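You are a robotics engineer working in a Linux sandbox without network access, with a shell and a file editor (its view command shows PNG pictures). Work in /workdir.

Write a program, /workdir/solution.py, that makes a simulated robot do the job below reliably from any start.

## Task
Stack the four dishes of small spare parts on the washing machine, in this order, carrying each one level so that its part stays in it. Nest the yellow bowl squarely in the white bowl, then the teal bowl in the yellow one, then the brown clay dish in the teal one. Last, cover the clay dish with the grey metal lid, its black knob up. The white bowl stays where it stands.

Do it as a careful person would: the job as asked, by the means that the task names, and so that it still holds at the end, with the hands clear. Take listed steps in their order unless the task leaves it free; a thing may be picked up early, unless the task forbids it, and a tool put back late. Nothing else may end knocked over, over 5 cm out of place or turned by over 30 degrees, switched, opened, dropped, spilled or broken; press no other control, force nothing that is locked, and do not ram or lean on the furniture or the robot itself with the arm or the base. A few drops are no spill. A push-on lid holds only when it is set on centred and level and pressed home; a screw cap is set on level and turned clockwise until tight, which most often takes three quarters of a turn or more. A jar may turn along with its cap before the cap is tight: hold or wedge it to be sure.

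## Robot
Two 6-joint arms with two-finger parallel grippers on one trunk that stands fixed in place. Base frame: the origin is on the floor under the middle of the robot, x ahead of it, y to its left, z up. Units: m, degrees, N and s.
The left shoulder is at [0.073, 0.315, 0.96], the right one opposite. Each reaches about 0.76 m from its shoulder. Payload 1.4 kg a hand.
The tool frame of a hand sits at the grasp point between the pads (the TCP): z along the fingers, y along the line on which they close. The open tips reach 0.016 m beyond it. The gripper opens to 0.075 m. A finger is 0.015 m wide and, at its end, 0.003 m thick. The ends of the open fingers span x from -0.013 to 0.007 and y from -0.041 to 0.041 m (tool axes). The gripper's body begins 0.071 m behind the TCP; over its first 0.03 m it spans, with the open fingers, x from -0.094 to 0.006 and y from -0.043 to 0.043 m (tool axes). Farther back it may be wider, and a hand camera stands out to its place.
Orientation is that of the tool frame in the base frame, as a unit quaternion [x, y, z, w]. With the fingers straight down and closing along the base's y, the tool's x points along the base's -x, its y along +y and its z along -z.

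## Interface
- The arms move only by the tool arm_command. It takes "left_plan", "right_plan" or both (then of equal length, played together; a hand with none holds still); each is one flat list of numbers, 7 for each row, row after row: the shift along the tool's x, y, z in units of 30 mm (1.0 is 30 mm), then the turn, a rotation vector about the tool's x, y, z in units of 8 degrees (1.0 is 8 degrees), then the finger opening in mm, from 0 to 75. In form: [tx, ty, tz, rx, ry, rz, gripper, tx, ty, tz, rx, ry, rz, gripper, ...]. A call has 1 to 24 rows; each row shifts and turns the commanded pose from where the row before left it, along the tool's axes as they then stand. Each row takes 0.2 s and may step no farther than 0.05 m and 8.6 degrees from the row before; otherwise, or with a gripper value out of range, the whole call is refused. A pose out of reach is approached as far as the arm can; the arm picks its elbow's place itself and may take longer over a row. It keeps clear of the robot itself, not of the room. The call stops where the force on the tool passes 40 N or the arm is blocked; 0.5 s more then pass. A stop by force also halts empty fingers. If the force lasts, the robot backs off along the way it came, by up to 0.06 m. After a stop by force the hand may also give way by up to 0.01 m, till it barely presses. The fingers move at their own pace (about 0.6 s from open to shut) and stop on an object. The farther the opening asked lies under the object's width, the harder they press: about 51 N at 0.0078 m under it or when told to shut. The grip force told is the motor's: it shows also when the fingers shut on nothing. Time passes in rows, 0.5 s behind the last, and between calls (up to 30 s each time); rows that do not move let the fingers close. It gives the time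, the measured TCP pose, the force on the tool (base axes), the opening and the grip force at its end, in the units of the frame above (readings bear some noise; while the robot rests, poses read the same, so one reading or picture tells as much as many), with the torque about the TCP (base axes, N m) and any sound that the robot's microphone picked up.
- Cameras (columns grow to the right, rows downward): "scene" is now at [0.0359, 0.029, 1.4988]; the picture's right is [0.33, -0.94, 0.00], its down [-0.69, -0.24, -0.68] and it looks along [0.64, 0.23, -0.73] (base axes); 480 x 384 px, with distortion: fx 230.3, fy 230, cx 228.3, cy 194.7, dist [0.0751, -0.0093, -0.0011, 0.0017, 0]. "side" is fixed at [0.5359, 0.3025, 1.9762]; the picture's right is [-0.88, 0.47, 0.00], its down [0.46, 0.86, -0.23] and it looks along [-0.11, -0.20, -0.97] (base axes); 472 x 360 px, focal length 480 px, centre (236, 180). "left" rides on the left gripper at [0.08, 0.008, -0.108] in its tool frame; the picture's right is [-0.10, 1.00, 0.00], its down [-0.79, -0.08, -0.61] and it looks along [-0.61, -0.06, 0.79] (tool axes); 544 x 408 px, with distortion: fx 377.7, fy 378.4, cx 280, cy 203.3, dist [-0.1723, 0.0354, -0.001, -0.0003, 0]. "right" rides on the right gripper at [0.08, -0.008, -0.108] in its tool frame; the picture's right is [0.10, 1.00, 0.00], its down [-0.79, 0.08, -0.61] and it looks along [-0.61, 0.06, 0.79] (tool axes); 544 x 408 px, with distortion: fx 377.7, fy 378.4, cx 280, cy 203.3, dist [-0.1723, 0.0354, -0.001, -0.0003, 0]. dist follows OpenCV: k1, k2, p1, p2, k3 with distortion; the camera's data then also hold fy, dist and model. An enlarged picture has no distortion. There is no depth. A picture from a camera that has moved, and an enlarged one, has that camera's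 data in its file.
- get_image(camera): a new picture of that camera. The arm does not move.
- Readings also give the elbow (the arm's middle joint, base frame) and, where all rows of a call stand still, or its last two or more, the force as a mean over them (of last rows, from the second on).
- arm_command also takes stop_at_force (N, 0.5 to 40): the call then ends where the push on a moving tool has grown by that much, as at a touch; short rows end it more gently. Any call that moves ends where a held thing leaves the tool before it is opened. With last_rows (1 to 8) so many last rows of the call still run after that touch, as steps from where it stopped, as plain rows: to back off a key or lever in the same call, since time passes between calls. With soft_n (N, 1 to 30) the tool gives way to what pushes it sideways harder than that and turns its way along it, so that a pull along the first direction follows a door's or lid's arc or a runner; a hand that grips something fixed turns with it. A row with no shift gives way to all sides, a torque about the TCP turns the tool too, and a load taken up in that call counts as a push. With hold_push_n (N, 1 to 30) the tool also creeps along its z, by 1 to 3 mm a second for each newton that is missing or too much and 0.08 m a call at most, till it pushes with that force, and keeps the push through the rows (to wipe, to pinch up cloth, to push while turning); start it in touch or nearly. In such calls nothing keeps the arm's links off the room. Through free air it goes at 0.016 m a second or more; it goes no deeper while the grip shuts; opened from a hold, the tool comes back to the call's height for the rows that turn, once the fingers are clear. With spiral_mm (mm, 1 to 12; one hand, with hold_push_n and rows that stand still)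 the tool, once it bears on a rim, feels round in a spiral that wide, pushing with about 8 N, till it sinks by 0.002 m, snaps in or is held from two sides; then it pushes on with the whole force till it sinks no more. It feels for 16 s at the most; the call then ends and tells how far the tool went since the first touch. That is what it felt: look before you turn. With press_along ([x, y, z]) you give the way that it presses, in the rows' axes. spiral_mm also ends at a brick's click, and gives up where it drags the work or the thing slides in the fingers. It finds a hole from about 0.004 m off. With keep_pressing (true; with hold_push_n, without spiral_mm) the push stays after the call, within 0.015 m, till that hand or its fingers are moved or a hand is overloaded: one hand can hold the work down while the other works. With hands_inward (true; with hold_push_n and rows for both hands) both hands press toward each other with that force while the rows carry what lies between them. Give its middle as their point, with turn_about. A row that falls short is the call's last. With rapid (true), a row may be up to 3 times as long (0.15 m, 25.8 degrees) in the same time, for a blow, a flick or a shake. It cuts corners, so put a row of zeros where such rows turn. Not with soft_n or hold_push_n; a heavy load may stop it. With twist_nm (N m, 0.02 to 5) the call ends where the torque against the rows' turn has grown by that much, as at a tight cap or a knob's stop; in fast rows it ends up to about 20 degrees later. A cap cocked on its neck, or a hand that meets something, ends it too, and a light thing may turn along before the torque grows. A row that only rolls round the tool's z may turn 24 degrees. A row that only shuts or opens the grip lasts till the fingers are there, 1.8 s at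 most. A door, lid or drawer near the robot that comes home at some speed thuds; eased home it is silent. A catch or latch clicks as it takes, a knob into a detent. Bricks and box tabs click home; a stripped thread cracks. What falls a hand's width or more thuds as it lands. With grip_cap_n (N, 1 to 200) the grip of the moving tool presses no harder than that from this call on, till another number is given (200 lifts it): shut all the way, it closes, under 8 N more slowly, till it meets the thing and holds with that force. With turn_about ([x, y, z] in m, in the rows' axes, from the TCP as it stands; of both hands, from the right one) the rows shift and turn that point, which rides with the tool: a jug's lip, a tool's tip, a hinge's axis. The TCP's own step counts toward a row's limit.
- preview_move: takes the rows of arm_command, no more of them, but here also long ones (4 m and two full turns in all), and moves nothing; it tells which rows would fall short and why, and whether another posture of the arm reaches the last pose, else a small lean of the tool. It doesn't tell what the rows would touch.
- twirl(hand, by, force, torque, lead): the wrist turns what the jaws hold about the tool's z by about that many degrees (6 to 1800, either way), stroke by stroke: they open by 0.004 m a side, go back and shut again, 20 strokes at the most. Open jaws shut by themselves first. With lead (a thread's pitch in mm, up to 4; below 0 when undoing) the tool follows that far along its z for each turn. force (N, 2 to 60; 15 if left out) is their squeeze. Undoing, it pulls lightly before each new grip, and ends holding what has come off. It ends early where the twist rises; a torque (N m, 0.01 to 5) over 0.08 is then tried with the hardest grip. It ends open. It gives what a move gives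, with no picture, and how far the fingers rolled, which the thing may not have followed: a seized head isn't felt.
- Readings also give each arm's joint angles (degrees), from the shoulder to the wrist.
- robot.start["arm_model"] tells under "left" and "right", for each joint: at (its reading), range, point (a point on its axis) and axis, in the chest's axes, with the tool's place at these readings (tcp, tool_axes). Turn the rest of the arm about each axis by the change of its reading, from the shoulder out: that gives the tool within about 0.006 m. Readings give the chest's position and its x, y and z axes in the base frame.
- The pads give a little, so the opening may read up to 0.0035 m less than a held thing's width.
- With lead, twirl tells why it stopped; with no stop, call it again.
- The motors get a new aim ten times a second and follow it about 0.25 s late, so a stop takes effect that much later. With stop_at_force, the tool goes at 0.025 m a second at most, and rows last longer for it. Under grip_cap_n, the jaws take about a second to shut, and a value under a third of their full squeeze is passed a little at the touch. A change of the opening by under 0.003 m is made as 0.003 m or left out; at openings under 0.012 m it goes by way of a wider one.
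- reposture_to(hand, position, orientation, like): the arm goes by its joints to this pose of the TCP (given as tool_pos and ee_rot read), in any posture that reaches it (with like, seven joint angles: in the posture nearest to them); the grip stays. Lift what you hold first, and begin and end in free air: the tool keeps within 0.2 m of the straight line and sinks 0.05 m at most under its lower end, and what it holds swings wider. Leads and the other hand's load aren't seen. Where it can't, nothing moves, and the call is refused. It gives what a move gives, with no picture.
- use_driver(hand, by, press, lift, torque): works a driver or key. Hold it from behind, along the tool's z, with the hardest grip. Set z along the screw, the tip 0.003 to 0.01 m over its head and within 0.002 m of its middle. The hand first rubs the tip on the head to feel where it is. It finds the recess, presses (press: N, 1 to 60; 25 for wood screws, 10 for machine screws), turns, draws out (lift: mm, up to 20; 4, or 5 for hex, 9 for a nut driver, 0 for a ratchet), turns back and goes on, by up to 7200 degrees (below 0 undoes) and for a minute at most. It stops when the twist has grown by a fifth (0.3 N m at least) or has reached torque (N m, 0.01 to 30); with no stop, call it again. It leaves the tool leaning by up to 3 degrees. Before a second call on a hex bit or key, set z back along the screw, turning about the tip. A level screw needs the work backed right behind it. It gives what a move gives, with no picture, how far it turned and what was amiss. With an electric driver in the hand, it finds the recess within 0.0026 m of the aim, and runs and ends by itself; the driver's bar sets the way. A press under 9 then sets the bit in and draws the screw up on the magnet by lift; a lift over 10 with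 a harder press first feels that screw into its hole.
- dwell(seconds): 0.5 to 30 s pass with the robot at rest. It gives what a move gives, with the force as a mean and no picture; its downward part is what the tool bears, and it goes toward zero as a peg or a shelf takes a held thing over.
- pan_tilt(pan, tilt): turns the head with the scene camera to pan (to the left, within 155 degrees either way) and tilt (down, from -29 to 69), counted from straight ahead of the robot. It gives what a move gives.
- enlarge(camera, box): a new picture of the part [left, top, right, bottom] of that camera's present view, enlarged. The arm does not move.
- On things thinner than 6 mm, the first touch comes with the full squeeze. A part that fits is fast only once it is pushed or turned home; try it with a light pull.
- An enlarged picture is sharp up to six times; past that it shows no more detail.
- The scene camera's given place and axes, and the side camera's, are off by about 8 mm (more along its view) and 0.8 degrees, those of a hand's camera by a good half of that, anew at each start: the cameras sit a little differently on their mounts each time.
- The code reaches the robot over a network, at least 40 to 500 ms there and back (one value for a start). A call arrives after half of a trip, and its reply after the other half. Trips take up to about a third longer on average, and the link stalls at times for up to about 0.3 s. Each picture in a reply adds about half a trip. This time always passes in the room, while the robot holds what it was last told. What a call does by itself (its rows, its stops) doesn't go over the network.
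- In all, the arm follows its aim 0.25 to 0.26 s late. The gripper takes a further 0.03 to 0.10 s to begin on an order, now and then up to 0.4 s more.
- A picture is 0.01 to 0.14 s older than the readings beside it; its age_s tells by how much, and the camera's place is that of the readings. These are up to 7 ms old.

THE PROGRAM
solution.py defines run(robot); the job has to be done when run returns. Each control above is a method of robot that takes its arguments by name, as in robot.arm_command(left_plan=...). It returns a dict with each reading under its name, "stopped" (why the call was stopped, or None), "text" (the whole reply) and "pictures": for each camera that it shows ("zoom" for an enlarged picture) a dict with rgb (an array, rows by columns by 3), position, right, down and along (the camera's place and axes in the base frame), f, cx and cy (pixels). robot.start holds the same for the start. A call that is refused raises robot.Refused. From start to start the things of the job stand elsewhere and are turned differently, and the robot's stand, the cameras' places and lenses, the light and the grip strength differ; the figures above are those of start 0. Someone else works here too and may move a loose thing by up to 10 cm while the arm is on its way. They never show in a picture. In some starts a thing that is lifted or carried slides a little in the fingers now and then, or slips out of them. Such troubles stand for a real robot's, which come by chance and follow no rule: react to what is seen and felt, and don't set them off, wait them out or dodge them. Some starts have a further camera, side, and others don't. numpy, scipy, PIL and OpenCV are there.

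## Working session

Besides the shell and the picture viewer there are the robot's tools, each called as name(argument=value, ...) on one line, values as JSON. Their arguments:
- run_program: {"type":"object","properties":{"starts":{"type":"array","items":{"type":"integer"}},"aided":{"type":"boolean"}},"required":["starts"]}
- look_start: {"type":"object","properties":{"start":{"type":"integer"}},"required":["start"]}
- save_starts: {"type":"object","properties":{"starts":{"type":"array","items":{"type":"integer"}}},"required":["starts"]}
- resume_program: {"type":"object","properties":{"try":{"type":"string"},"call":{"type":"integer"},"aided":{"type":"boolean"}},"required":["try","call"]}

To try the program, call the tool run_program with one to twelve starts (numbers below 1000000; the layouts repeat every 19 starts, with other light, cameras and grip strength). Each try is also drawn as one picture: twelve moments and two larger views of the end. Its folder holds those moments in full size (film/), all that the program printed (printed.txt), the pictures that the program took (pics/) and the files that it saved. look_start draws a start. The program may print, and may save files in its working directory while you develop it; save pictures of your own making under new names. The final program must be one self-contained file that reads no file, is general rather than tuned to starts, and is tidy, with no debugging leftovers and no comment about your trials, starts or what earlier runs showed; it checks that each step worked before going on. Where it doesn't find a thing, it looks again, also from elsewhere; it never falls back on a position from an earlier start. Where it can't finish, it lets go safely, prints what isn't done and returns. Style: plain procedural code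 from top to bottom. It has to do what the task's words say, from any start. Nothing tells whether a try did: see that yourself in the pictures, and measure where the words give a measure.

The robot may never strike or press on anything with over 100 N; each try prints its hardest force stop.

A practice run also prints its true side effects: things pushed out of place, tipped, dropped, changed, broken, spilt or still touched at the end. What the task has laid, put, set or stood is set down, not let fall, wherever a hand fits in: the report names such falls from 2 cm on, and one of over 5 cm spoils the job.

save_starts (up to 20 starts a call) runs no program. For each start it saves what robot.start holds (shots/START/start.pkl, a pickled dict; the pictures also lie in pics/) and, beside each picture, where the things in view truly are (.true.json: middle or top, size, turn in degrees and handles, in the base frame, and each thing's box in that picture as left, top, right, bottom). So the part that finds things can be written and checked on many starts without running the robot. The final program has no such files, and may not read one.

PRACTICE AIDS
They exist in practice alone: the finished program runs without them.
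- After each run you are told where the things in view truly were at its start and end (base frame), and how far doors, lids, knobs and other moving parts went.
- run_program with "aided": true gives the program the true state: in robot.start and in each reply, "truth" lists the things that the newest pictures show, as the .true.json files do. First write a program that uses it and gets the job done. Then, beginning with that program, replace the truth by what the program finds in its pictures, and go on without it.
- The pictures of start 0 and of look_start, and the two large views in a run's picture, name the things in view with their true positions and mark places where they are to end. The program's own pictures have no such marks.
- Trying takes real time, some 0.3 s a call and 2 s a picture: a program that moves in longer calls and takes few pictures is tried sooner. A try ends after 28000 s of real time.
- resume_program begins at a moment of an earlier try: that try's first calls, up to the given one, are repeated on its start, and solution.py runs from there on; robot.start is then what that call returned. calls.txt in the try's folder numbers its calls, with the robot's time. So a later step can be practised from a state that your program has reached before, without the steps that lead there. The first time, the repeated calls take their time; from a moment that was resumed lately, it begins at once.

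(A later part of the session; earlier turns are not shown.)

View /workdir/pics/m.png

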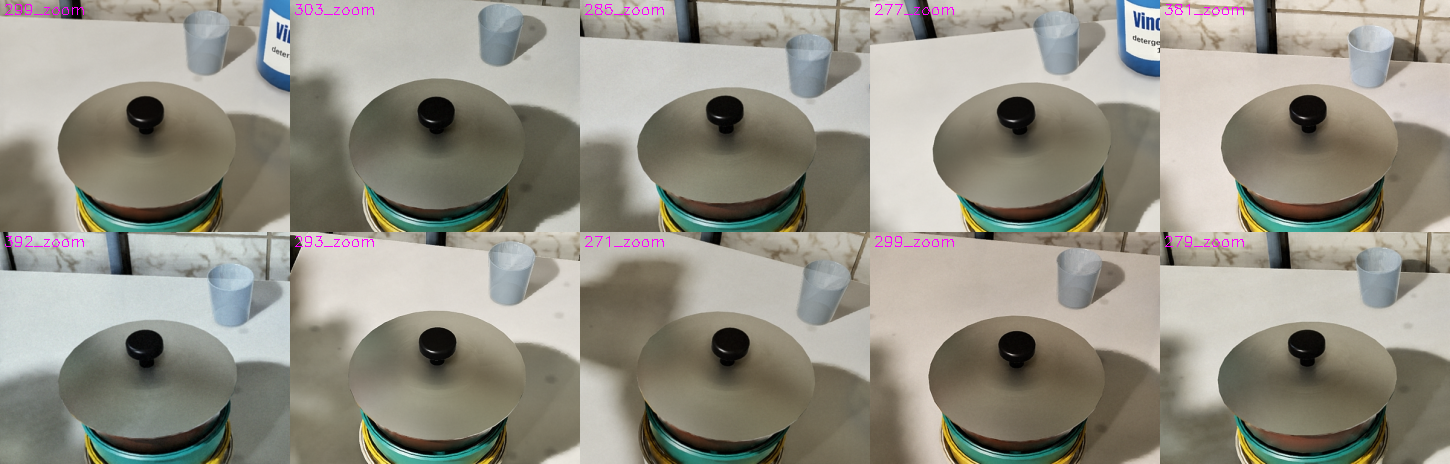

